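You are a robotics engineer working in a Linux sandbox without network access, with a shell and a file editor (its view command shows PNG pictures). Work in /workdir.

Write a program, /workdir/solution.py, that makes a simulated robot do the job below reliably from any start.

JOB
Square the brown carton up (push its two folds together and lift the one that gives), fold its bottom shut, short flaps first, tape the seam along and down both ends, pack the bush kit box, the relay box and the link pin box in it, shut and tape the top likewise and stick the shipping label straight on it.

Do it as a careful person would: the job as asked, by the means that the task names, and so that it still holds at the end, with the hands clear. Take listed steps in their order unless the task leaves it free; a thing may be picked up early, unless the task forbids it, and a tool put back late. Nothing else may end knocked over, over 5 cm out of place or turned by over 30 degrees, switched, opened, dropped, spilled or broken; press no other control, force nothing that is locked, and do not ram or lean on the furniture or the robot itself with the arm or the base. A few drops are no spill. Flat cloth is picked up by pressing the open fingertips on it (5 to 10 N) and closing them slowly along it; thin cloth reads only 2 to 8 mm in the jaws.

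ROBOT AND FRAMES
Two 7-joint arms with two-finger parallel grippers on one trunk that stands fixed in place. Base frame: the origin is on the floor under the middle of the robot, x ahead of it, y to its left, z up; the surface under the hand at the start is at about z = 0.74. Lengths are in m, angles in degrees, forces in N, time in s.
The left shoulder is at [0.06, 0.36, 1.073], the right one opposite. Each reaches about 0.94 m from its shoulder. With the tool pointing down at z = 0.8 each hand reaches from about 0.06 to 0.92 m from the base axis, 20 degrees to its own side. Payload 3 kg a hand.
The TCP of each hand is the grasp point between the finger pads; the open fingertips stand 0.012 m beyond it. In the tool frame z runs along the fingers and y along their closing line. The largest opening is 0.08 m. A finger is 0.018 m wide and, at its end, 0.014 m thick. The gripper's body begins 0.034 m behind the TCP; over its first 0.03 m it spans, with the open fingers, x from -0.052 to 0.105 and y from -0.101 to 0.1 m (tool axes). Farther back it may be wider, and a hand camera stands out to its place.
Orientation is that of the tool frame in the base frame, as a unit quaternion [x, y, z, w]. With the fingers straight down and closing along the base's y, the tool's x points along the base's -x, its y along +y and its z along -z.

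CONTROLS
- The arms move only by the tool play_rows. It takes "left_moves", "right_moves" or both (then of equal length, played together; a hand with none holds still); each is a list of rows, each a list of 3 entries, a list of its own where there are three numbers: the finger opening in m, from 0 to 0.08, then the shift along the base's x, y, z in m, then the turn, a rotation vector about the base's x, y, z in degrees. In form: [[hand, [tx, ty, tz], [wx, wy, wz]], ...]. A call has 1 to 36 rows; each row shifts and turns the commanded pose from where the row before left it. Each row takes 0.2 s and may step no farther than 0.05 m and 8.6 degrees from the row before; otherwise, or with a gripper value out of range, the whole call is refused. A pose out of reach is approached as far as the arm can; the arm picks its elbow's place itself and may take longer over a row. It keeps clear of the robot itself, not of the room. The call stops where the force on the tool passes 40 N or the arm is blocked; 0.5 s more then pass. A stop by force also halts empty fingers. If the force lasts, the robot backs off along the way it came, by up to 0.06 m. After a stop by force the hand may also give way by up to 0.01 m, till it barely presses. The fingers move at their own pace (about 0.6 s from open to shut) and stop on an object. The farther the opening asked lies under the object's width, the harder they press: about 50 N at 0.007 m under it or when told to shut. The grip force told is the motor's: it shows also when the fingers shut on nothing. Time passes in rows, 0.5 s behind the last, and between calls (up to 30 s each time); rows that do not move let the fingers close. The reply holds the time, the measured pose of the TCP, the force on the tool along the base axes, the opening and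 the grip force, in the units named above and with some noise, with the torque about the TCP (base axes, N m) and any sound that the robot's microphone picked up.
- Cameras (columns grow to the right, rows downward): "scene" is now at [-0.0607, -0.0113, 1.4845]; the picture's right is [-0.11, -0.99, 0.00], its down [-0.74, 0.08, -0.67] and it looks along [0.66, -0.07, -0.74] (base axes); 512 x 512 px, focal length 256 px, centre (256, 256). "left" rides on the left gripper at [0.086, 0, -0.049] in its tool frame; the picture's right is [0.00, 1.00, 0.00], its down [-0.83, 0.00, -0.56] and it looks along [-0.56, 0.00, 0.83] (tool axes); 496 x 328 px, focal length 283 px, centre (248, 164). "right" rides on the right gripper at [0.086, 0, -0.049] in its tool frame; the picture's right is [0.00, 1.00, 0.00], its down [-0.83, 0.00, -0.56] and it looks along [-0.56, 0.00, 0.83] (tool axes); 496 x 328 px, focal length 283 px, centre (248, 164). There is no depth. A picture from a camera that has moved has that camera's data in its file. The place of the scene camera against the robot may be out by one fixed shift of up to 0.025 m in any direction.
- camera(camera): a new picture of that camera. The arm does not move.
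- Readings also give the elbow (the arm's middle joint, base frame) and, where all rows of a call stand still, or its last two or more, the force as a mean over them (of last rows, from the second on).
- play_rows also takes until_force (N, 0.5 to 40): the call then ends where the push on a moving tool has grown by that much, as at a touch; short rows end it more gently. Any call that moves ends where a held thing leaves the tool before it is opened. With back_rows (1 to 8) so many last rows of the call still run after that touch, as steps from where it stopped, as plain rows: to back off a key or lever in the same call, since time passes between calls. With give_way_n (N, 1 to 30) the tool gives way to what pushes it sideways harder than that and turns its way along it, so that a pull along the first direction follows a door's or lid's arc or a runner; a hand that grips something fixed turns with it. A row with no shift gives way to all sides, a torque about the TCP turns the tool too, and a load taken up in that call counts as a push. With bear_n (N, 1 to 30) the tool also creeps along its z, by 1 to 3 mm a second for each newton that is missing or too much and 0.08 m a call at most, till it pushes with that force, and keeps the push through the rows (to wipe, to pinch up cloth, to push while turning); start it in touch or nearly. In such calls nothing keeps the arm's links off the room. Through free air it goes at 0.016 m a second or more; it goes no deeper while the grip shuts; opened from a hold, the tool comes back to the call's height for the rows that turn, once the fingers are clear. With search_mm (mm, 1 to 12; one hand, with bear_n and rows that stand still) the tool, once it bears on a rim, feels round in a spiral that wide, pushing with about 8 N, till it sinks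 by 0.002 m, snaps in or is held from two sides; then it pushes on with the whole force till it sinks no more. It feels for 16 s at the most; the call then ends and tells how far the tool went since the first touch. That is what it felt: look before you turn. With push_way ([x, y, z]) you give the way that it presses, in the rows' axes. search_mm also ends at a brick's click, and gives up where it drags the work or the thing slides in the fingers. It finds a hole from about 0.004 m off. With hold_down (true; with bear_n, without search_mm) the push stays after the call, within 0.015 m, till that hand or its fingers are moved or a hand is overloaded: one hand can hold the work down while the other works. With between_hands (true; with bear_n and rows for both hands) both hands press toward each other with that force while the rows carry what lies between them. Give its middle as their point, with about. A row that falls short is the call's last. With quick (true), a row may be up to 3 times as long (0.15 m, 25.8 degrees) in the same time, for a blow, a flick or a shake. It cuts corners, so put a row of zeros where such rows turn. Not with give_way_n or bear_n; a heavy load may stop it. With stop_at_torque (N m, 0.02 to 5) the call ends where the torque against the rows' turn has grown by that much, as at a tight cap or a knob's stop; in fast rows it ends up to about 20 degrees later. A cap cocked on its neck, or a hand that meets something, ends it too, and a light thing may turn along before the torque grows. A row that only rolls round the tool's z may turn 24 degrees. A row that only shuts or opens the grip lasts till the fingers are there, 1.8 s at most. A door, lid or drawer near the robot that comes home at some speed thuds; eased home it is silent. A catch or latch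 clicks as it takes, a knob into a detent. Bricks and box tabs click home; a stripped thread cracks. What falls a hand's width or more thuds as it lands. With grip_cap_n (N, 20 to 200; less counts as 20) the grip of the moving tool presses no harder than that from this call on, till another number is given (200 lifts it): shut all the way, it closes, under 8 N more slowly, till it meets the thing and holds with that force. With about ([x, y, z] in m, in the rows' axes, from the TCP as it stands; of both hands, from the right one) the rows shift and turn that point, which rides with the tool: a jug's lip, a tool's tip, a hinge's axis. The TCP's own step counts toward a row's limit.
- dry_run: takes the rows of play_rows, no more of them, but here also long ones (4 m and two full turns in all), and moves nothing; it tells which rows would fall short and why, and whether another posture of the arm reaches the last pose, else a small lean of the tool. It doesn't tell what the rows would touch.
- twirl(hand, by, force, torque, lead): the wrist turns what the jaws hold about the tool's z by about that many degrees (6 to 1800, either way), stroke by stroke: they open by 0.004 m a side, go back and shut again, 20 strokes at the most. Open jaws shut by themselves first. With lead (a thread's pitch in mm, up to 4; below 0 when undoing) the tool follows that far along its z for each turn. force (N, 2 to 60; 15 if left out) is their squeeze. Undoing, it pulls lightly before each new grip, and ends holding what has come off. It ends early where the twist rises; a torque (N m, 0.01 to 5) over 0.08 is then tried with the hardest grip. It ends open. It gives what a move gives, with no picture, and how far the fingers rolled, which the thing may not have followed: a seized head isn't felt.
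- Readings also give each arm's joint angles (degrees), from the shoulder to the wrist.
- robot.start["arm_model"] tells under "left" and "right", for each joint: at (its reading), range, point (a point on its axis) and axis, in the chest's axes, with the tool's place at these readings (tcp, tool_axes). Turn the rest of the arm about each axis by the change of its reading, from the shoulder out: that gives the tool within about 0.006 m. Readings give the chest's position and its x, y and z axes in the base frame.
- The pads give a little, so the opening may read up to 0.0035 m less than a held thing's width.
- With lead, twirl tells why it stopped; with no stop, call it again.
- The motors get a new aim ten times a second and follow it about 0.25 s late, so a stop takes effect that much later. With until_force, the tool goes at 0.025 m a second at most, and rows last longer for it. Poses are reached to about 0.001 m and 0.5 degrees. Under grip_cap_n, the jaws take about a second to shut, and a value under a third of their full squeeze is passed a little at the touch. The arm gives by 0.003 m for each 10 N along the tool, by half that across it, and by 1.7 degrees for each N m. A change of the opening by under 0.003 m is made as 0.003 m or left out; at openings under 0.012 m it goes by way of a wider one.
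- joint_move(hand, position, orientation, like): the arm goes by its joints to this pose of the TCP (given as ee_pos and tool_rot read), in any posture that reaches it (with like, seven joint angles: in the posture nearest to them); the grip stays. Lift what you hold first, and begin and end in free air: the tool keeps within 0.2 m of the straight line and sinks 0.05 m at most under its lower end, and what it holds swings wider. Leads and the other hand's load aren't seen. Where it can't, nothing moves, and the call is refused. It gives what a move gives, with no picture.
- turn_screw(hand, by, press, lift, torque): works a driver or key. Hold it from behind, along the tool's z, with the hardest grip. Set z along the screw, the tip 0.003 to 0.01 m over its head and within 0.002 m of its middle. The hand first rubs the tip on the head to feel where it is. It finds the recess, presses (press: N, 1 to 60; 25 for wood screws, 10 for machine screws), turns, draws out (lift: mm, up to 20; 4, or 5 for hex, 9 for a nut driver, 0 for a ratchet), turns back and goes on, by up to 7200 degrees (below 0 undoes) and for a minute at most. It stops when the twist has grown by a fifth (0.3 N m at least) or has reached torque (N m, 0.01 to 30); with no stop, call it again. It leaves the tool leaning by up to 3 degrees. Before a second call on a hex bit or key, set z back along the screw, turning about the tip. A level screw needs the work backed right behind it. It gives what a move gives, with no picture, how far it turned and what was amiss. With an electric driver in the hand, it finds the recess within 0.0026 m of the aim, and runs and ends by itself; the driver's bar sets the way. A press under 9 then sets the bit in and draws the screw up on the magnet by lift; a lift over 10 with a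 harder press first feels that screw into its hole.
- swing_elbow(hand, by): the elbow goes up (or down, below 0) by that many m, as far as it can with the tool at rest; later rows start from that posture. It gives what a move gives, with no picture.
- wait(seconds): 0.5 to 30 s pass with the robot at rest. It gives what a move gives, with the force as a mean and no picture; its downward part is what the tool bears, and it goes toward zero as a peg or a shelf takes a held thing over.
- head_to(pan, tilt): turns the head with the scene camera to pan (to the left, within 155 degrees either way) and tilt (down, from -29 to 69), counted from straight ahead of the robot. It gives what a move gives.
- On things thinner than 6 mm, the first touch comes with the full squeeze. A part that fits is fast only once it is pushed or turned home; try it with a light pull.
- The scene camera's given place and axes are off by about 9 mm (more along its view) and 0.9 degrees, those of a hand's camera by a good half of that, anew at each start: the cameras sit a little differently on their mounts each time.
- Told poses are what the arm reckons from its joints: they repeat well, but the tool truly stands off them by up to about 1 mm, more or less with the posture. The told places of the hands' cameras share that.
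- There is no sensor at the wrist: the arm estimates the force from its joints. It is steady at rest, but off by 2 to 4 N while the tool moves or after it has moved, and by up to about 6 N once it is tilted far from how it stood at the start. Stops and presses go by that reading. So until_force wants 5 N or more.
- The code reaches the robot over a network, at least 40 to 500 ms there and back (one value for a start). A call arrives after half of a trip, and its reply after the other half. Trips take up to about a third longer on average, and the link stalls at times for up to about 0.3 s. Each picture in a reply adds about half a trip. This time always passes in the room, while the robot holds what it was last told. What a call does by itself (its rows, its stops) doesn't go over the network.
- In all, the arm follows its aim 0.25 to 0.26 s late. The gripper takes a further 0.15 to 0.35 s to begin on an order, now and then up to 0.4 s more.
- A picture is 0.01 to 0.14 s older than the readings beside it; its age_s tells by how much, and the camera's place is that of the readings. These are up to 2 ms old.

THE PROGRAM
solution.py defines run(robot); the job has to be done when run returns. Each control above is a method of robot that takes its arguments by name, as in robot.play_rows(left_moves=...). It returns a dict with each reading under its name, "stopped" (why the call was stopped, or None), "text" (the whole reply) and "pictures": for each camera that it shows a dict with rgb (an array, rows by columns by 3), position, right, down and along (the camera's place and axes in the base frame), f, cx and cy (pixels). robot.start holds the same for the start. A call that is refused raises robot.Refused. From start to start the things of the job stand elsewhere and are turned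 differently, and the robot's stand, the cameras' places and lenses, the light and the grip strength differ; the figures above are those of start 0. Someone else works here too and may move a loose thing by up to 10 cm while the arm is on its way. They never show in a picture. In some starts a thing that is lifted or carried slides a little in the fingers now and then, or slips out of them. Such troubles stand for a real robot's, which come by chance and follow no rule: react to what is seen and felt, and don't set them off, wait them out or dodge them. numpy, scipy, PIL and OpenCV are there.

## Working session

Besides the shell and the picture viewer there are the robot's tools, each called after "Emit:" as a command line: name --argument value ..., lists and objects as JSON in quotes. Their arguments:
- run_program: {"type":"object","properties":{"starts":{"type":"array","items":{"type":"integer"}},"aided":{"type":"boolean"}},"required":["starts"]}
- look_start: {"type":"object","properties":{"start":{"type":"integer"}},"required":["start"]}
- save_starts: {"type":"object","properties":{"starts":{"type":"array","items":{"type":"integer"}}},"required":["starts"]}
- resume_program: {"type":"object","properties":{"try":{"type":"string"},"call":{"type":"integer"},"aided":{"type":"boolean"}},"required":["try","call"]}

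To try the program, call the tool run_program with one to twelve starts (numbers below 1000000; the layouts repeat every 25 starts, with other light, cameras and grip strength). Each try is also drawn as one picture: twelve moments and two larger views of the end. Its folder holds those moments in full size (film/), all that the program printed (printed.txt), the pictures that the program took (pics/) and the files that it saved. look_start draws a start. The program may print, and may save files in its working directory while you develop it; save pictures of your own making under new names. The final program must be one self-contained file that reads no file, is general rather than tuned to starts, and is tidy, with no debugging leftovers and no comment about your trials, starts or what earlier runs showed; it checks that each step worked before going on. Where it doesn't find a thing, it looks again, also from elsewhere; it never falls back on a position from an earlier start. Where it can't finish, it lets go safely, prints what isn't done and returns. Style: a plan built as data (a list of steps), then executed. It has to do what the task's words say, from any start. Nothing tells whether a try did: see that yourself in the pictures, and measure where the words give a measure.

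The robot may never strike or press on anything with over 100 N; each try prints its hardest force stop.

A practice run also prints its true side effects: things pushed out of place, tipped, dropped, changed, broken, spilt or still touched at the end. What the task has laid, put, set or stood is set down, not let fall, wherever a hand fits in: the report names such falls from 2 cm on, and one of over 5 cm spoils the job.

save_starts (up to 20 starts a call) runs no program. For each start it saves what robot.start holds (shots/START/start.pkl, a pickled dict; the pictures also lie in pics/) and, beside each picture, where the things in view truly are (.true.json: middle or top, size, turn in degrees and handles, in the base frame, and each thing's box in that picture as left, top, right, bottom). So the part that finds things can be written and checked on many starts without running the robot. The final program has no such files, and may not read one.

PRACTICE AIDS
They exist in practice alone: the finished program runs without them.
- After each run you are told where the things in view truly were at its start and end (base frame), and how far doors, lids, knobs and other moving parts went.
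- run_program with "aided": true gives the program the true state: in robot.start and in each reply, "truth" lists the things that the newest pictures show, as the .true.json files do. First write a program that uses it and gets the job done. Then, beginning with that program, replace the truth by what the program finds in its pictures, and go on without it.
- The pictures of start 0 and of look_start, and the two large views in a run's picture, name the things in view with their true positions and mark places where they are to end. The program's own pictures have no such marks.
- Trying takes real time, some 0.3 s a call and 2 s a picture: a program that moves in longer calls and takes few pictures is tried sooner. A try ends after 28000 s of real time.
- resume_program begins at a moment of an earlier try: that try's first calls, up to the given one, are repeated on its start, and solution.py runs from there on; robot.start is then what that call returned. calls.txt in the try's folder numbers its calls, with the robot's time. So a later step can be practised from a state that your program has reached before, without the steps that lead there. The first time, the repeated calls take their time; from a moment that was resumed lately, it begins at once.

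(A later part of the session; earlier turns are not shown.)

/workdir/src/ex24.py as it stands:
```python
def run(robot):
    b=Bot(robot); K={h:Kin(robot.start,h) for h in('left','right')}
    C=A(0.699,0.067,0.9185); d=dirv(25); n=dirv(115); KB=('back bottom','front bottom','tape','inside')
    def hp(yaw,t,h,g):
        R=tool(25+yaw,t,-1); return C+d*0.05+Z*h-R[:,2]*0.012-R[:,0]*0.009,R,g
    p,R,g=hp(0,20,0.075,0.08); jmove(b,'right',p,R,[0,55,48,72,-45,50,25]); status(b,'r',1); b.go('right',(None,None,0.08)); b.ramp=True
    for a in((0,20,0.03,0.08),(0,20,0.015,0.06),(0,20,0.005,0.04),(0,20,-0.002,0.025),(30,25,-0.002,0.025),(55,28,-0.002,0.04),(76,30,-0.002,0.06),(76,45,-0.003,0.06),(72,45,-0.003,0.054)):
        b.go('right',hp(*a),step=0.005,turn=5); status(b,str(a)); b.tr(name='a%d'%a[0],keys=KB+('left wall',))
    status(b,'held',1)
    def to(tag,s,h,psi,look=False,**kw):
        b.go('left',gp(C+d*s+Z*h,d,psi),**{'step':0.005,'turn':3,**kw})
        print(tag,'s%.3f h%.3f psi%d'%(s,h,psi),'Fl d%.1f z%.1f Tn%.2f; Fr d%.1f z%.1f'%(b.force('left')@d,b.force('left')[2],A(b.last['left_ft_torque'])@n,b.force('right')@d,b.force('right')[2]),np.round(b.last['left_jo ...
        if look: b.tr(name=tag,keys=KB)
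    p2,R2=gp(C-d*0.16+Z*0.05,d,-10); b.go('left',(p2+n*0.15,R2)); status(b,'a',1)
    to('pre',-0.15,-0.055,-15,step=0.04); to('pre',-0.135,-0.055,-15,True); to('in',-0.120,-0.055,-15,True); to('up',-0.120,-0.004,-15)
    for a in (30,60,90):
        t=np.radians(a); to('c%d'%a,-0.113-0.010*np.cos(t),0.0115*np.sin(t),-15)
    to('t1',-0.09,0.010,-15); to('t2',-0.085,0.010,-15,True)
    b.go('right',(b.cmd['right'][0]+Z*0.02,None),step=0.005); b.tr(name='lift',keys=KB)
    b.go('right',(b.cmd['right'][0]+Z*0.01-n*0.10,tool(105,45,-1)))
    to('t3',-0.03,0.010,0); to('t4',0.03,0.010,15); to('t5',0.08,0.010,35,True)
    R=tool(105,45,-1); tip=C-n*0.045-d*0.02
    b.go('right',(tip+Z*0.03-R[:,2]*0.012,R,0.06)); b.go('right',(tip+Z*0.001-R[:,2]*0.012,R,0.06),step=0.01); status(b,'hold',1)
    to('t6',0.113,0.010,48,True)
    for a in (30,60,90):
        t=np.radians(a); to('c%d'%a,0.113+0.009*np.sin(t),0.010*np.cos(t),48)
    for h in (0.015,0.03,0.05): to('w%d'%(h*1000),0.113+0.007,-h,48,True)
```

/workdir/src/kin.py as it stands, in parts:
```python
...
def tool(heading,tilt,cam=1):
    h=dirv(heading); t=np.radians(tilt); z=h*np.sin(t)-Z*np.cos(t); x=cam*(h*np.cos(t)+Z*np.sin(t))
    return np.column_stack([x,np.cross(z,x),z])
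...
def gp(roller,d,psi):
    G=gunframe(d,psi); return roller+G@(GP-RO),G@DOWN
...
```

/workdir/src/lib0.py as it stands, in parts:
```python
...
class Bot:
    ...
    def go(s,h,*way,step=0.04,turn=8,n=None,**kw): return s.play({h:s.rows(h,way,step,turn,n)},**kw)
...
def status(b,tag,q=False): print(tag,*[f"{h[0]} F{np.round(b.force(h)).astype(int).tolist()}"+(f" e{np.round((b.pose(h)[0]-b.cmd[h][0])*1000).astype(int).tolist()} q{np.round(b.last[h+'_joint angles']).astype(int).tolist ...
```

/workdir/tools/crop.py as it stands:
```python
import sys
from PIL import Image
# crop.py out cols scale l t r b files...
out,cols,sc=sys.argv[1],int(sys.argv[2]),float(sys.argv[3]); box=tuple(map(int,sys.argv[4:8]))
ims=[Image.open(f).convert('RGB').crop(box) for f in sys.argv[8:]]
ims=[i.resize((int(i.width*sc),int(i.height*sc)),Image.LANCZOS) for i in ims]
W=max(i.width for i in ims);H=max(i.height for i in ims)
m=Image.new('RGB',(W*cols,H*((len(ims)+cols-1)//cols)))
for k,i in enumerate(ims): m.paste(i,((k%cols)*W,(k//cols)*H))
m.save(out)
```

Emit:
resume_program --try "032_start0" --call 85 --aided true

```text
start 0: the program ran to its end; ended at 190 s after 53 calls; force stops 0; side effects: parcel gun is still touched; picture: runs/037_start0/film.png
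truly, at the start (base frame, m): bush kit box middle [0.807, -0.333, 0.758], turned 5.0 degrees; brown carton inside top [0.671, 0.071, 0.818], turned -97.0 degrees; relay box middle [0.65, 0.245, 0.758], turned -128.0 degrees; link pin box middle [0.824, 0.265, 0.755], turned -10.0 degrees; shipping label middle [0.933, -0.275, 0.815], turned -71.0 degrees; brown carton back bottom flap middle [0.609, -0.072, 0.751], turned to 0.0 degrees (shut 90.0, open 0.0); brown carton back wall middle [0.697, -0.083, 0.751], turned to 178.0 degrees (shut 90.0, open 0.0); brown carton left bottom flap middle [0.635, 0.111, 0.748], turned to 0.0 degrees (shut 90.0, open 0.0); brown carton back top flap middle [0.785, -0.094, 0.751], turned to 0.0 degrees (shut 90.0, open 0.0); brown carton front bottom flap middle [0.627, 0.076, 0.742], turned to 0.0 degrees (shut 90.0, open 0.0); brown carton left wall middle [0.719, 0.101, 0.748], turned to 2.0 degrees (shut 90.0, open 0.0); brown carton left top flap middle [0.804, 0.09, 0.748], turned to 0.0 degrees (shut 90.0, open 0.0); brown carton front top flap middle [0.803, 0.055, 0.742], turned to 0.0 degrees (shut 90.0, open 0.0); label feeder middle [0.958, -0.266, 0.777], turned -71.0 degrees; red tape gun middle [0.818, 0.395, 0.769], turned -4.0 degrees
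truly, at the end (base frame, m): brown carton middle [0.919, 0.268, 0.866], turned -155.0 degrees; bush kit box middle [0.807, -0.333, 0.758], turned 5.0 degrees; brown carton inside top [0.951, 0.198, 0.911], turned -155.0 degrees; relay box middle [0.65, 0.245, 0.758], turned -128.0 degrees; link pin box middle [0.824, 0.267, 0.755], turned -7.0 degrees; shipping label middle [0.933, -0.275, 0.815], turned -71.0 degrees; red tape gun middle [0.876, 0.149, 0.998], turned -156.0 degrees; brown carton back bottom flap middle [0.969, 0.164, 0.917], turned to 89.5 degrees (shut 90.0, open 0.0); brown carton front bottom flap middle [0.935, 0.233, 0.917], turned to 89.5 degrees (shut 90.0, open 0.0); brown carton right wall middle [0.85, 0.151, 0.866], turned to 90.7 degrees (shut 90.0, open 0.0); brown carton right top flap middle [0.85, 0.152, 0.782], turned to 0.0 degrees (shut 90.0, open 0.0); brown carton front top flap middle [0.919, 0.267, 0.778], turned to 0.6 degrees (shut 90.0, open 0.0); carton leaflet middle [1.143, 0.036, 0.873], turned -106.0 degrees; label feeder middle [0.958, -0.266, 0.777], turned -71.0 degrees
truly, parts that move: brown carton back bottom flap turns from 90 (shut) to 0 (open) degrees: 0 at the start, 0 to 90 on the way, 89.5 at the end; brown carton back wall turns from 90 (shut) to 0 (open) degrees: 178 at the start, 90.1 to 178 on the way, 90.1 at the end; brown carton left bottom flap turns from 90 (shut) to 0 (open) degrees: 0 at the start, 0 to 90 on the way, 89.7 at the end; brown carton back top flap turns from 90 (shut) to 0 (open) degrees: 0 at the start, 0 to 0 on the way, 0 at the end; brown carton front bottom flap turns from 90 (shut) to 0 (open) degrees: 0 at the start, 0 to 90.3 on the way, 89.5 at the end; brown carton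 left wall turns from 90 (shut) to 0 (open) degrees: 2 at the start, 2 to 89.9 on the way, 89.9 at the end; brown carton left top flap turns from 90 (shut) to 0 (open) degrees: 0 at the start, 0 to 0 on the way, 0 at the end; brown carton front top flap turns from 90 (shut) to 0 (open) degrees: 0 at the start, -0.1 to 1.8 on the way, 0.6 at the end
```

```bash
cd /workdir; tools/M; d=$(ls -d runs/*/ | tail -1); python3 tools/crop.py view/a.png 3 2.2 170 110 360 330 $d/t2.png $d/t6.png $d/w50.png
```

```text
/workdir/runs/037_start0/
r l F[-1, -1, -5] e[0, 0, 0] q[1, 27, -4, 80, 2, 73, -7]; r F[-3, 1, -1] e[0, 0, 0] q[8, 53, 42, 64, -43, 56, 27];
(0, 20, 0.03, 0.08) l F[-2, -1, -5] r F[-1, 0, 1]
    C backB=51.8; C frontB=46.7; C left wall=89.9
(0, 20, 0.015, 0.06) l F[-1, -1, -5] r F[-1, 1, 6]
    C backB=69.0; C frontB=66.5
(0, 20, 0.005, 0.04) l F[-1, -1, -5] r F[-1, 1, 8]
    C backB=79.3; C frontB=78.1; C inside@[0.7, 0.065, 0.911],-154.0,None
(0, 20, -0.002, 0.025) l F[-1, -1, -5] r F[-2, 0, 7]
    C backB=87.4; C frontB=87.0; C inside@[0.7, 0.065, 0.911],-154.0,None
(30, 25, -0.002, 0.025) l F[-1, 0, -5] r F[-2, 2, 6]
    C backB=88.5; C frontB=88.3; C inside@[0.7, 0.064, 0.911],-154.0,None
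(55, 28, -0.002, 0.04) l F[-1, 0, -5] r F[-3, 1, 4]
    C backB=89.5; C frontB=89.5; C inside@[0.699, 0.064, 0.911],-155.0,None
(76, 30, -0.002, 0.06) l F[-1, 0, -5] r F[-2, 0, 5]
    C backB=89.8; C frontB=90.0; C inside@[0.696, 0.063, 0.911],-156.0,None
(76, 45, -0.003, 0.06) l F[-1, -1, -5] r F[-3, 2, 5]
    C backB=90.0; C frontB=90.0; C inside@[0.696, 0.063, 0.911],-156.0,None
(72, 45, -0.003, 0.054) l F[-1, -1, -5] r F[-2, 1, 6]
    C backB=90.0; C frontB=90.0; C inside@[0.699, 0.065, 0.911],-155.0,None
held l F[-1, -1, -5] e[-1, 0, 0] q[1, 27, -4, 80, 2, 73, -7]; r F[-2, 1, 6] e[0, 0, 3] q[-10, 79, 71, 64, -30, 52, -66];
a l F[-1, 2, -6] e[0, 1, 0] q[10, -37, 10, 162, 121, 59, 38]; r F[-2, 1, 6] e[0, 1, 3] q[-10, 79, 71, 64, -30, 51, -65];
pre s-0.150 h-0.055 psi-15 Fl d1.2 z-6.1 Tn0.10; Fr d-1.2 z6.4 [13, 0, 22, 143, 143, 58, 7]
pre s-0.135 h-0.055 psi-15 Fl d-1.7 z-6.6 Tn0.07; Fr d-1.5 z5.6 [12, 1, 20, 142, 141, 58, 8]
    C backB=90.0; C frontB=90.0
in s-0.120 h-0.055 psi-15 Fl d-5.7 z-6.1 Tn0.85; Fr d-0.2 z5.4 [12, 2, 20, 140, 139, 58, 10]
    C backB=90.0; C frontB=90.0
(rip, rip) up s-0.120 h-0.004 psi-15 Fl d-4.4 z-8.5 Tn0.86; Fr d0.3 z5.6 [12, -4, 20, 140, 137, 54, 17]
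c30 s-0.122 h0.006 psi-15 Fl d-1.0 z-7.3 Tn0.09; Fr d0.3 z5.4 [12, -6, 20, 139, 137, 53, 17]
c60 s-0.118 h0.010 psi-15 Fl d-1.1 z-7.4 Tn0.12; Fr d-0.2 z5.6 [12, -6, 20, 139, 136, 53, 17]
(rip) c90 s-0.113 h0.011 psi-15 Fl d-5.3 z-3.7 Tn0.80; Fr d0.3 z5.4 [12, -6, 20, 138, 136, 53, 18]
t1 s-0.090 h0.010 psi-15 Fl d-12.7 z7.7 Tn1.58; Fr d3.1 z4.3 [11, -4, 19, 136, 133, 54, 21]
t2 s-0.085 h0.010 psi-15 Fl d-13.4 z12.0 Tn1.61; Fr d3.2 z4.0 [11, -3, 18, 136, 132, 54, 21]
    C backB=90.0; C frontB=90.3
    C backB=89.8; C frontB=89.8
t3 s-0.030 h0.010 psi0 Fl d-0.8 z-6.4 Tn-0.06; Fr d-1.1 z-1.8 [6, 7, 14, 122, 120, 56, 41]
t4 s0.030 h0.010 psi15 Fl d-2.3 z-6.7 Tn0.12; Fr d-0.7 z-2.1 [2, 21, 10, 104, 110, 58, 64]
t5 s0.080 h0.010 psi35 Fl d-1.9 z-5.2 Tn0.19; Fr d-0.9 z-2.4 [0, 40, 8, 78, 100, 61, 94]
    C backB=89.6; C frontB=89.6; C inside@[0.877, 0.159, 0.911],-163.0,None
hold l F[-2, 2, -6] e[3, 1, 2] q[0, 40, 8, 78, 100, 61, 94]; r F[-1, 2, -1] e[1, 0, -1] q[-27, 77, 74, 84, -32, 54, -71];
t6 s0.113 h0.010 psi48 Fl d-0.5 z-5.9 Tn-0.04; Fr d-0.8 z-1.6 [0, 58, 6, 52, 95, 62, 116]
    C backB=89.6; C frontB=89.6; C inside@[0.909, 0.173, 0.911],-164.0,None
c30 s0.118 h0.009 psi48 Fl d-0.2 z-5.8 Tn-0.01; Fr d-0.9 z-1.5 [0, 60, 6, 49, 94, 63, 118]
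c60 s0.121 h0.005 psi48 Fl d-2.0 z-2.6 Tn0.63; Fr d-0.8 z-1.6 [0, 61, 6, 47, 94, 63, 119]
c90 s0.122 h0.000 psi48 Fl d-2.7 z0.4 Tn1.11; Fr d-0.7 z-1.6 [0, 62, 6, 46, 94, 63, 120]
(snap) w15 s0.120 h-0.015 psi48 Fl d-0.3 z-3.1 Tn0.53; Fr d-1.2 z-2.3 [0, 62, 6, 47, 95, 63, 117]
    C backB=89.5; C frontB=89.5; C inside@[0.926, 0.179, 0.911],-162.0,None
w30 s0.120 h-0.030 psi48 Fl d-0.5 z-2.6 Tn0.29; Fr d-1.0 z-2.6 [0, 64, 6, 47, 95, 63, 116]
    C backB=89.5; C frontB=89.5; C inside@[0.936, 0.185, 0.911],-160.0,None
w50 s0.120 h-0.050 psi48 Fl d-0.5 z-4.7 Tn-0.16; Fr d-0.7 z-2.6 [0, 66, 7, 46, 95, 63, 114]
    C backB=89.5; C frontB=89.5; C inside@[0.951, 0.198, 0.911],-155.0,None
138 190.0 s camera
```

```bash
cd /workdir; grep -o "red tape.*" runs/037_start0/log.txt | tail -12 | tr '\n' ' '; grep -n "" runs/037_start0/calls.txt | sed -n 104,120p | cut -d: -f2 | tr '\n' ';'; python3 tools/crop.py view/a.png 3 3.2 190 150 320 320 runs/037_start0/in.png runs/037_start0/t2.png runs/037_start0/lift.png
```

```text
red tape gun@[0.819, 0.394, 1.069],-4.0,0 red tape gun@[0.819, 0.393, 1.069],-4.0,0 red tape gun@[0.818, 0.394, 1.069],-4.0,0 red tape gun@[0.501, -0.024, 0.985],28.0,89 red tape gun@[0.511, -0.02, 0.985],29.0,89 red tape gun@[0.533, -0.011, 1.059],33.0,89 red tape gun@[0.547, -0.003, 1.05],29.0,89 red tape gun@[0.811, 0.119, 1.072],-157.0,89 red tape gun@[0.869, 0.147, 1.058],-156.0,89 red tape gun@[0.875, 0.149, 1.034],-156.0,90 red tape gun@[0.875, 0.149, 1.02],-156.0,90 red tape gun@[0.876, 0.149, 0.998],-156.0,90 104 137.7 s play_rows;105 137.8 s camera;106 142.2 s play_rows;107 143.8 s play_rows;108 145.0 s play_rows;109 145.1 s camera;110 146.7 s play_rows;111 146.8 s camera;112 149.9 s play_rows;113 151.0 s play_rows;114 152.1 s play_rows;115 153.2 s play_rows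;116 154.8 s play_rows;117 155.6 s play_rows;118 155.8 s camera;119 157.6 s play_rows;120 157.7 s camera;
```

View /workdir/view/a.png

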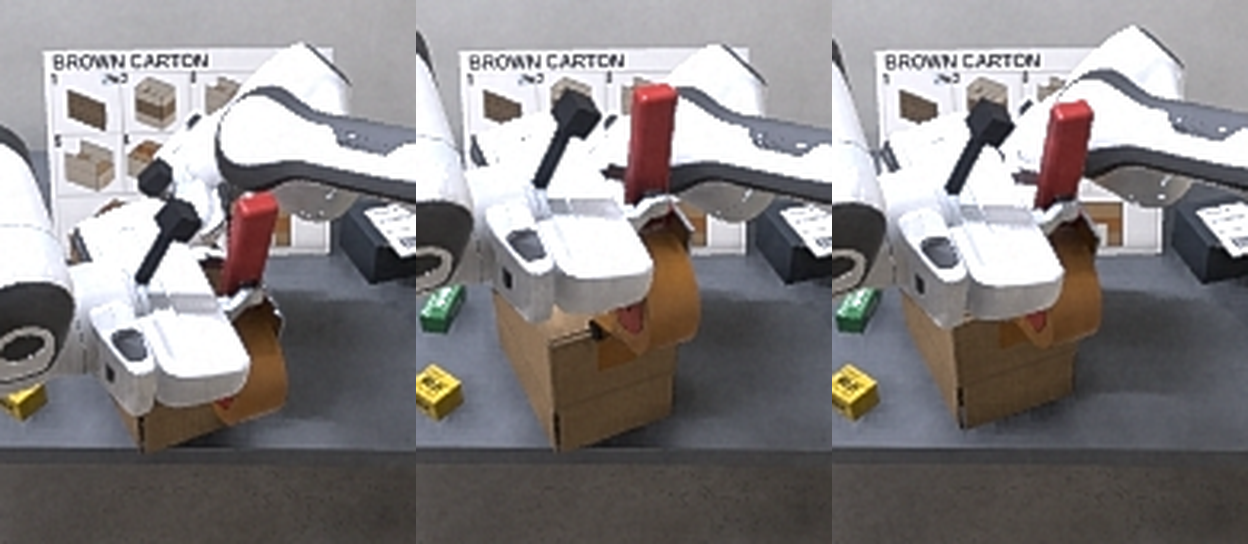

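```bash
cd /workdir; python3 - <<'EOF'
s=open('src/ex24.py').read()
i=s.index("    def hp("); j=s.index("    def to("); k=s.index("    p2,R2=gp(")
s=s[:i]+s[j:k]+'''    b.cmd['left']=gp(C-d*0.120-Z*0.004,d,-15); b.grip['right']=0.054
    for s,h in((-0.116,0.006),(-0.112,0.013),(-0.108,0.020),(-0.100,0.020),(-0.099,0.016),(-0.099,0.013)): to('c',s,h,-15)
    to('t2',-0.085,0.012,-15,True)
    b.go('right',(b.cmd['right'][0]+Z*0.02,None),step=0.005)
    b.go('right',(b.cmd['right'][0]+Z*0.01-n*0.10,tool(105,45,-1)))
    to('t3',-0.03,0.012,0); to('t4',0.03,0.012,15); to('t5',0.08,0.012,35,True)
    R=tool(105,45,-1); tip=C-n*0.045-d*0.02-R[:,0]*0.009
    b.go('right',(tip+Z*0.03-R[:,2]*0.012,R,0.06)); b.go('right',(tip-Z*0.004-R[:,2]*0.012,R,0.06),step=0.01); status(b,'hold',1)
    to('t6',0.110,0.012,48,True)
    for s,h in((0.117,0.009),(0.121,0.003),(0.121,-0.005)): to('c',s,h,48)
    for h in (0.015,0.03,0.05): to('w%d'%(h*1000),0.121,-h,48,True)
'''
open('src/ex25.py','w').write(s)
EOF
cat src/lib0.py src/kin.py src/ex25.py > solution.py
```

```text
(no output)
```

Emit:
resume_program --try "037_start0" --call 112 --aided true

```text
start 0: the program ran to its end; ended at 191 s after 27 calls; force stops 0; side effects: parcel back bottom is still touched; parcel gun is still touched; picture: runs/038_start0/film.png
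truly, at the start (base frame, m): bush kit box middle [0.807, -0.333, 0.758], turned 5.0 degrees; brown carton inside top [0.671, 0.071, 0.818], turned -97.0 degrees; relay box middle [0.65, 0.245, 0.758], turned -128.0 degrees; link pin box middle [0.824, 0.265, 0.755], turned -10.0 degrees; shipping label middle [0.933, -0.275, 0.815], turned -71.0 degrees; brown carton back bottom flap middle [0.609, -0.072, 0.751], turned to 0.0 degrees (shut 90.0, open 0.0); brown carton back wall middle [0.697, -0.083, 0.751], turned to 178.0 degrees (shut 90.0, open 0.0); brown carton left bottom flap middle [0.635, 0.111, 0.748], turned to 0.0 degrees (shut 90.0, open 0.0); brown carton back top flap middle [0.785, -0.094, 0.751], turned to 0.0 degrees (shut 90.0, open 0.0); brown carton front bottom flap middle [0.627, 0.076, 0.742], turned to 0.0 degrees (shut 90.0, open 0.0); brown carton left wall middle [0.719, 0.101, 0.748], turned to 2.0 degrees (shut 90.0, open 0.0); brown carton left top flap middle [0.804, 0.09, 0.748], turned to 0.0 degrees (shut 90.0, open 0.0); brown carton front top flap middle [0.803, 0.055, 0.742], turned to 0.0 degrees (shut 90.0, open 0.0); label feeder middle [0.958, -0.266, 0.777], turned -71.0 degrees; red tape gun middle [0.818, 0.395, 0.769], turned -4.0 degrees
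truly, at the end (base frame, m): brown carton middle [0.667, 0.135, 0.866], turned -155.0 degrees; bush kit box middle [0.807, -0.333, 0.758], turned 5.0 degrees; brown carton inside top [0.699, 0.065, 0.911], turned -155.0 degrees; relay box middle [0.65, 0.245, 0.758], turned -128.0 degrees; link pin box middle [0.824, 0.265, 0.755], turned -10.0 degrees; shipping label middle [0.933, -0.275, 0.815], turned -71.0 degrees; brown carton back bottom flap middle [0.718, 0.031, 0.917], turned to 90.1 degrees (shut 90.0, open 0.0); brown carton right bottom flap middle [0.633, 0.035, 0.913], turned to 89.8 degrees (shut 90.0, open 0.0); brown carton back wall middle [0.734, -0.003, 0.866], turned to 89.1 degrees (shut 90.0, open 0.0); brown carton front bottom flap middle [0.683, 0.1, 0.917], turned to 90.0 degrees (shut 90.0, open 0.0); red tape gun middle [0.877, 0.15, 0.998], turned -156.0 degrees; brown carton right wall middle [0.599, 0.019, 0.866], turned to 90.9 degrees (shut 90.0, open 0.0); brown carton right top flap middle [0.599, 0.019, 0.782], turned to 0.0 degrees (shut 90.0, open 0.0); brown carton front top flap middle [0.667, 0.134, 0.778], turned to 1.0 degrees (shut 90.0, open 0.0); carton leaflet middle [1.053, 0.04, 0.873], turned -87.0 degrees; label feeder middle [0.958, -0.266, 0.777], turned -71.0 degrees
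truly, parts that move: brown carton back bottom flap turns from 90 (shut) to 0 (open) degrees: 0 at the start, 0 to 90.1 on the way, 90.1 at the end; brown carton back wall turns from 90 (shut) to 0 (open) degrees: 178 at the start, 87.6 to 178 on the way, 89.1 at the end; brown carton left bottom flap turns from 90 (shut) to 0 (open) degrees: 0 at the start, 0 to 89.8 on the way, 89.8 at the end; brown carton back top flap turns from 90 (shut) to 0 (open) degrees: 0 at the start, 0 to 0 on the way, 0 at the end; brown carton front bottom flap turns from 90 (shut) to 0 (open) degrees: 0 at the start, 0 to 90.1 on the way, 90 at the end; brown carton left wall turns from 90 (shut) to 0 (open) degrees: 2 at the start, 2 to 92.4 on the way, 90.9 at the end; brown carton left top flap turns from 90 (shut) to 0 (open) degrees: 0 at the start, 0 to 0 on the way, 0 at the end; brown carton front top flap turns from 90 (shut) to 0 (open) degrees: 0 at the start, -0.1 to 1.8 on the way, 1 at the end
```

```bash
cd /workdir; tools/M; d=$(ls -d runs/*/ | tail -1); python3 tools/crop.py view/a.png 3 2.2 170 110 360 330 $d/t2.png $d/t6.png $d/w50.png
```

```text
/workdir/runs/038_start0/
(rip) c s-0.116 h0.006 psi-15 Fl d-6.1 z-6.2 Tn0.94; Fr d1.0 z5.6 [12, -5, 20, 139, 136, 53, 18]
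c s-0.112 h0.013 psi-15 Fl d-3.2 z-4.2 Tn0.32; Fr d1.1 z5.3 [12, -6, 20, 138, 135, 53, 18]
c s-0.108 h0.020 psi-15 Fl d0.1 z-7.7 Tn0.09; Fr d0.4 z5.7 [12, -6, 19, 138, 135, 52, 19]
c s-0.100 h0.020 psi-15 Fl d-0.5 z-6.6 Tn0.09; Fr d0.2 z5.9 [11, -5, 19, 137, 134, 53, 19]
c s-0.099 h0.016 psi-15 Fl d0.4 z-5.7 Tn0.13; Fr d0.1 z5.9 [11, -5, 19, 137, 134, 53, 19]
c s-0.099 h0.013 psi-15 Fl d0.5 z-2.2 Tn-0.08; Fr d0.6 z5.6 [11, -4, 19, 137, 134, 53, 18]
(rip) t2 s-0.085 h0.012 psi-15 Fl d-1.0 z-0.2 Tn-0.41; Fr d1.1 z5.4 [10, -3, 18, 136, 132, 54, 18]
    C backB=90.1; C frontB=90.1
(rip, rip, rip) t3 s-0.030 h0.012 psi0 Fl d-1.2 z2.7 Tn-0.19; Fr d-1.4 z-2.8 [6, 7, 14, 122, 120, 56, 41]
(rip, rip, rip) t4 s0.030 h0.012 psi15 Fl d-1.3 z3.9 Tn0.23; Fr d-1.8 z-2.0 [2, 20, 10, 104, 110, 58, 64]
(rip, rip, rip) t5 s0.080 h0.012 psi35 Fl d-1.2 z-1.3 Tn0.33; Fr d-2.4 z-2.3 [0, 40, 8, 78, 100, 61, 94]
    C backB=90.1; C frontB=90.0; C inside@[0.699, 0.065, 0.911],-155.0,None
hold l F[-1, 3, -2] e[3, 1, 2] q[0, 40, 8, 78, 100, 61, 94]; r F[-6, 0, 13] e[0, -1, 4] q[-26, 76, 74, 83, -31, 54, -71];
(rip) t6 s0.110 h0.012 psi48 Fl d1.0 z-3.0 Tn0.06; Fr d-5.4 z13.9 [0, 58, 6, 52, 95, 63, 116]
    C backB=90.1; C frontB=90.0; C inside@[0.699, 0.065, 0.911],-155.0,None
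c s0.117 h0.009 psi48 Fl d-0.5 z-6.3 Tn-0.26; Fr d-5.8 z13.6 [0, 60, 6, 49, 94, 63, 117]
c s0.121 h0.003 psi48 Fl d1.2 z-3.4 Tn-0.34; Fr d-5.8 z13.5 [0, 61, 6, 47, 94, 63, 118]
(rip) c s0.121 h-0.005 psi48 Fl d4.1 z-5.8 Tn-0.77; Fr d-5.8 z13.5 [0, 62, 6, 46, 94, 63, 117]
w15 s0.121 h-0.015 psi48 Fl d3.4 z-5.6 Tn-0.84; Fr d-5.6 z13.4 [0, 63, 6, 46, 94, 63, 116]
    C backB=90.1; C frontB=90.0; C inside@[0.699, 0.065, 0.911],-155.0,None
w30 s0.121 h-0.030 psi48 Fl d1.4 z-6.1 Tn-0.70; Fr d-5.8 z13.5 [0, 65, 6, 45, 94, 63, 115]
    C backB=90.1; C frontB=90.0; C inside@[0.699, 0.065, 0.911],-155.0,None
(rip) w50 s0.121 h-0.050 psi48 Fl d3.0 z-6.0 Tn-0.88; Fr d-5.9 z13.5 [0, 66, 7, 45, 95, 63, 114]
    C backB=90.1; C frontB=90.0; C inside@[0.699, 0.065, 0.911],-155.0,None
139 191.0 s camera
```

```bash
cd /workdir; ls; ls src tools; cat src/lib0.py; cat src/kin.py
```

```text
pics
runs
shots
solution.py
src
start0
tools
view
src:
ex1.py
ex10.py
ex11.py
ex12.py
ex13.py
ex14.py
ex15.py
ex16.py
ex17.py
ex18.py
ex19.py
ex2.py
ex20.py
ex21.py
ex22.py
ex23.py
ex24.py
ex25.py
ex3.py
ex4.py
ex5.py
ex6.py
ex7.py
ex8.py
ex9.py
kin.py
lib0.py

tools:
L
M
crop.py
hand.py
k1.py
k2.py
k3.py
mock.py
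mockbot.py
mont.py
summ.py
tile.py
tri.py
import numpy as np, time
from scipy.spatial.transform import Rotation as Rot
from PIL import Image
_f=open('log.txt','w',buffering=1)
def print(*a): _f.write(' '.join(str(x) for x in a)+'\n')
def A(*a): return np.array(a[0] if len(a)==1 else a,float)
def unit(v): v=A(v); return v/np.linalg.norm(v)
def frame(z,y):
    z=unit(z); y=A(y); y=unit(y-z*(y@z)); return np.column_stack([np.cross(y,z),y,z])
def rot(axis,deg): return Rot.from_rotvec(unit(axis)*np.radians(deg)).as_matrix()
DOWN=frame([0,0,-1],[0,1,0])
CAMP=A(0.086,0,-0.049); CAMR=np.column_stack([[0,1,0],[-0.8271,0,-0.562],[-0.562,0,0.8271]])
class Bot:
    def __init__(s,robot):
        s.ramp=False; s.strict=True; s.r=robot; s.last=robot.start; s.truth={}
        s.grip={h:0.0 if robot.start[h+'_grasp_force']>10 else min(0.08,round(robot.start[h+'_grip_width'],3)) for h in('left','right')}
        s.note(robot.start); s.cmd={h:s.pose(h) for h in('left','right')}
    def note(s,rep):
        s.last={**s.last,**rep}
        for t in (rep.get('truth') or []) if not isinstance(rep.get('truth'),dict) else rep['truth']['things']: s.truth[t['name']]=t
        return rep
    def pose(s,h): return A(s.last[h+'_ee_pos']),Rot.from_quat(s.last[h+'_tool_rot']).as_matrix()
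    def force(s,h): return A(s.last[h+'_wrist_force'])
    def rows(s,h,way,step=0.04,turn=8,n=None):
        p,R=s.cmd[h]; out=[]
        for w in way:
            q=p if w[0] is None else A(w[0]); Q=R if w[1] is None else w[1]
            g0=s.grip[h]; g=g0 if len(w)<3 or w[2] is None else w[2]; s.grip[h]=g
            rv=Rot.from_matrix(Q@R.T).as_rotvec(degrees=True)
            k=max(1,int(np.ceil(np.linalg.norm(q-p)/step)),int(np.ceil(np.linalg.norm(rv)/turn))) if n is None else n
            out+=[[float(g0+(g-g0)*(i+1)/k if s.ramp else g),((q-p)/k).tolist(),(rv/k).tolist()] for i in range(k)]
            p,R=q,Q
        s.cmd[h]=(p,R)
        return out
    def play(s,rows,**kw):
        n=max(len(v) for v in rows.values())
        for h in rows: rows[h]=rows[h]+[[rows[h][-1][0],[0,0,0],[0,0,0]]]*(n-len(rows[h]))
        for i in range(0,n,36):
            rep=s.note(s.r.play_rows(**{h+'_moves':v[i:i+36] for h,v in rows.items()},**kw))
            far=[k for k in rep if 'out of reach' in k]
            if far:
                print('FAR',far[0][:5],rep[far[0]])
                if s.strict: raise SystemExit
            snd=[l for l in rep['text'].split('\n') if 'sound' in l or 'heard' in l]
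            if snd: print('SOUND',snd)
            if rep['stopped'] or far or any(k in kw for k in('bear_n','give_way_n')):
                for h in (('left','right') if rep['stopped'] and 'limit' in rep['stopped'] else rows): s.cmd[h]=s.pose(h)
            if rep['stopped']: print('STOP',rep['stopped'][:130]); break
        return rep
    def go(s,h,*way,step=0.04,turn=8,n=None,**kw): return s.play({h:s.rows(h,way,step,turn,n)},**kw)
    def both(s,l,r,step=0.04,turn=8,n=None,**kw): return s.play({'left':s.rows('left',l,step,turn,n),'right':s.rows('right',r,step,turn,n)},**kw)
    def cam(s,c,name=None):
        rep=s.note(s.r.camera(camera=c)); p=rep['pictures'][c]
        if name: Image.fromarray(p['rgb']).save(name+'.png')
        return p
    def aim(s,eye,at,up=(0,0,1)):
        al=unit(A(at)-A(eye)); dn=A(up)-al*(al@A(up)); dn=unit(dn); C=np.column_stack([np.cross(dn,al),dn,al])
        R=C@CAMR.T; u,_,vt=np.linalg.svd(R); R=u@vt
        return A(eye)-R@CAMP,R
    def show(s,tag=''):
        print(tag,'t=%.1f'%s.last['clock'],*[f"{h[0]}: p{np.round(s.last[h+'_ee_pos'],4).tolist()} e{np.round((s.pose(h)[0]-s.cmd[h][0])*1000).astype(int).tolist()} F{s.last[h+'_wrist_force']} g{s.last[h+'_grip_width']}/{s.last[h+'_grasp_force']}" for h in('left','right')])
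    def tr(s,cam='scene',name=None,keys=('carton',)):
        s.truth={}; p=s.cam(cam,name)
        o=[]
        for n,t in s.truth.items():
            if any(k in n for k in keys):
                n=n.replace('brown carton','C').replace(' bottom flap','B').replace(' top flap','T')
                o.append(f"{n}={t['now']}" if 'now' in t else f"{n}@{t.get('centre',t.get('top'))},{t.get('yaw')},{t.get('tilt')}")
        print('   ','; '.join(sorted(o))); return p
Z=A(0,0,1)
def dirv(deg): return A(np.cos(np.radians(deg)),np.sin(np.radians(deg)),0)
def status(b,tag,q=False): print(tag,*[f"{h[0]} F{np.round(b.force(h)).astype(int).tolist()}"+(f" e{np.round((b.pose(h)[0]-b.cmd[h][0])*1000).astype(int).tolist()} q{np.round(b.last[h+'_joint angles']).astype(int).tolist()};" if q else '') for h in('left','right')])
def skew(v): return np.array([[0,-v[2],v[1]],[v[2],0,-v[0]],[-v[1],v[0],0]])
class Kin:
    def __init__(s,start,h):
        m=start['arm_model'][h]; o=A(start['chest position'])
        s.q0=np.radians(m['at']); s.lim=np.radians(m['range']); s.pt=A(m['point'])+o
        s.ax=np.array([unit(a) for a in m['axis']]); s.K=[skew(a) for a in s.ax]; s.K2=[k@k for k in s.K]
        s.tcp=A(m['tcp'])+o; u,_,vt=np.linalg.svd(A(m['tool_axes']).T); s.R0=u@vt
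    def fk(s,q):
        R=np.eye(3); t=np.zeros(3); P=[];X=[]
        for i in range(7):
            P.append(R@s.pt[i]+t); X.append(R@s.ax[i]); d=q[i]-s.q0[i]
            Q=np.eye(3)+np.sin(d)*s.K[i]+(1-np.cos(d))*s.K2[i]
            t=t+R@(s.pt[i]-Q@s.pt[i]); R=R@Q
        return R@s.tcp+t,R@s.R0,np.array(P),np.array(X)
    def ik(s,p,R,q,iters=60,centre=0.1):
        q=q.copy(); mid=s.lim.mean(1); half=(s.lim[:,1]-s.lim[:,0])/2
        for it in range(iters):
            a,B,P,X=s.fk(q); e=np.r_[p-a,0.3*Rot.from_matrix(R@B.T).as_rotvec()]
            J=np.vstack([np.cross(X,a-P).T,0.3*X.T]); Ji=J.T@np.linalg.inv(J@J.T+1e-4*np.eye(6))
            x=(q-mid)/half; g=-centre*x**5*3 if it<iters-8 else 0*x
            dq=Ji@e+(np.eye(7)-Ji@J)@g; dq*=min(1,0.3/max(1e-9,abs(dq).max()))
            q=np.clip(q+dq,s.lim[:,0],s.lim[:,1])
            if abs(dq).max()<1e-4: break
        return q,np.linalg.norm(e)
    def margin(s,q): return np.degrees(np.minimum(q-s.lim[:,0],s.lim[:,1]-q).min())
def Q(R): return Rot.from_matrix(R).as_quat().tolist()
def jmove(b,h,p,R,like=None):
    kw={} if like is None else {'like':[float(x) for x in like]}
    rep=b.note(b.r.joint_move(hand=h,position=A(p).tolist(),orientation=Q(R),**kw)); b.cmd[h]=(A(p),R)
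    if rep['stopped']: print('JSTOP',rep['stopped']); b.cmd[h]=b.pose(h)
    return rep
def gunframe(d,psi):
    c,s=np.cos(np.radians(psi)),np.sin(np.radians(psi))
    gx=-Z*c-d*s; gy=-(d*c-Z*s); return np.column_stack([gx,gy,np.cross(gx,gy)])
def tool(heading,tilt,cam=1):
    h=dirv(heading); t=np.radians(tilt); z=h*np.sin(t)-Z*np.cos(t); x=cam*(h*np.cos(t)+Z*np.sin(t))
    return np.column_stack([x,np.cross(z,x),z])
GP=A(-0.06,-0.0185,0.003); RO=A(0.141,-0.05,0)
def gp(roller,d,psi):
    G=gunframe(d,psi); return roller+G@(GP-RO),G@DOWN
def extra(b): return [l for l in b.last['text'].split('\n') if not l.startswith(('left_','right_','chest','head','clock'))]
```

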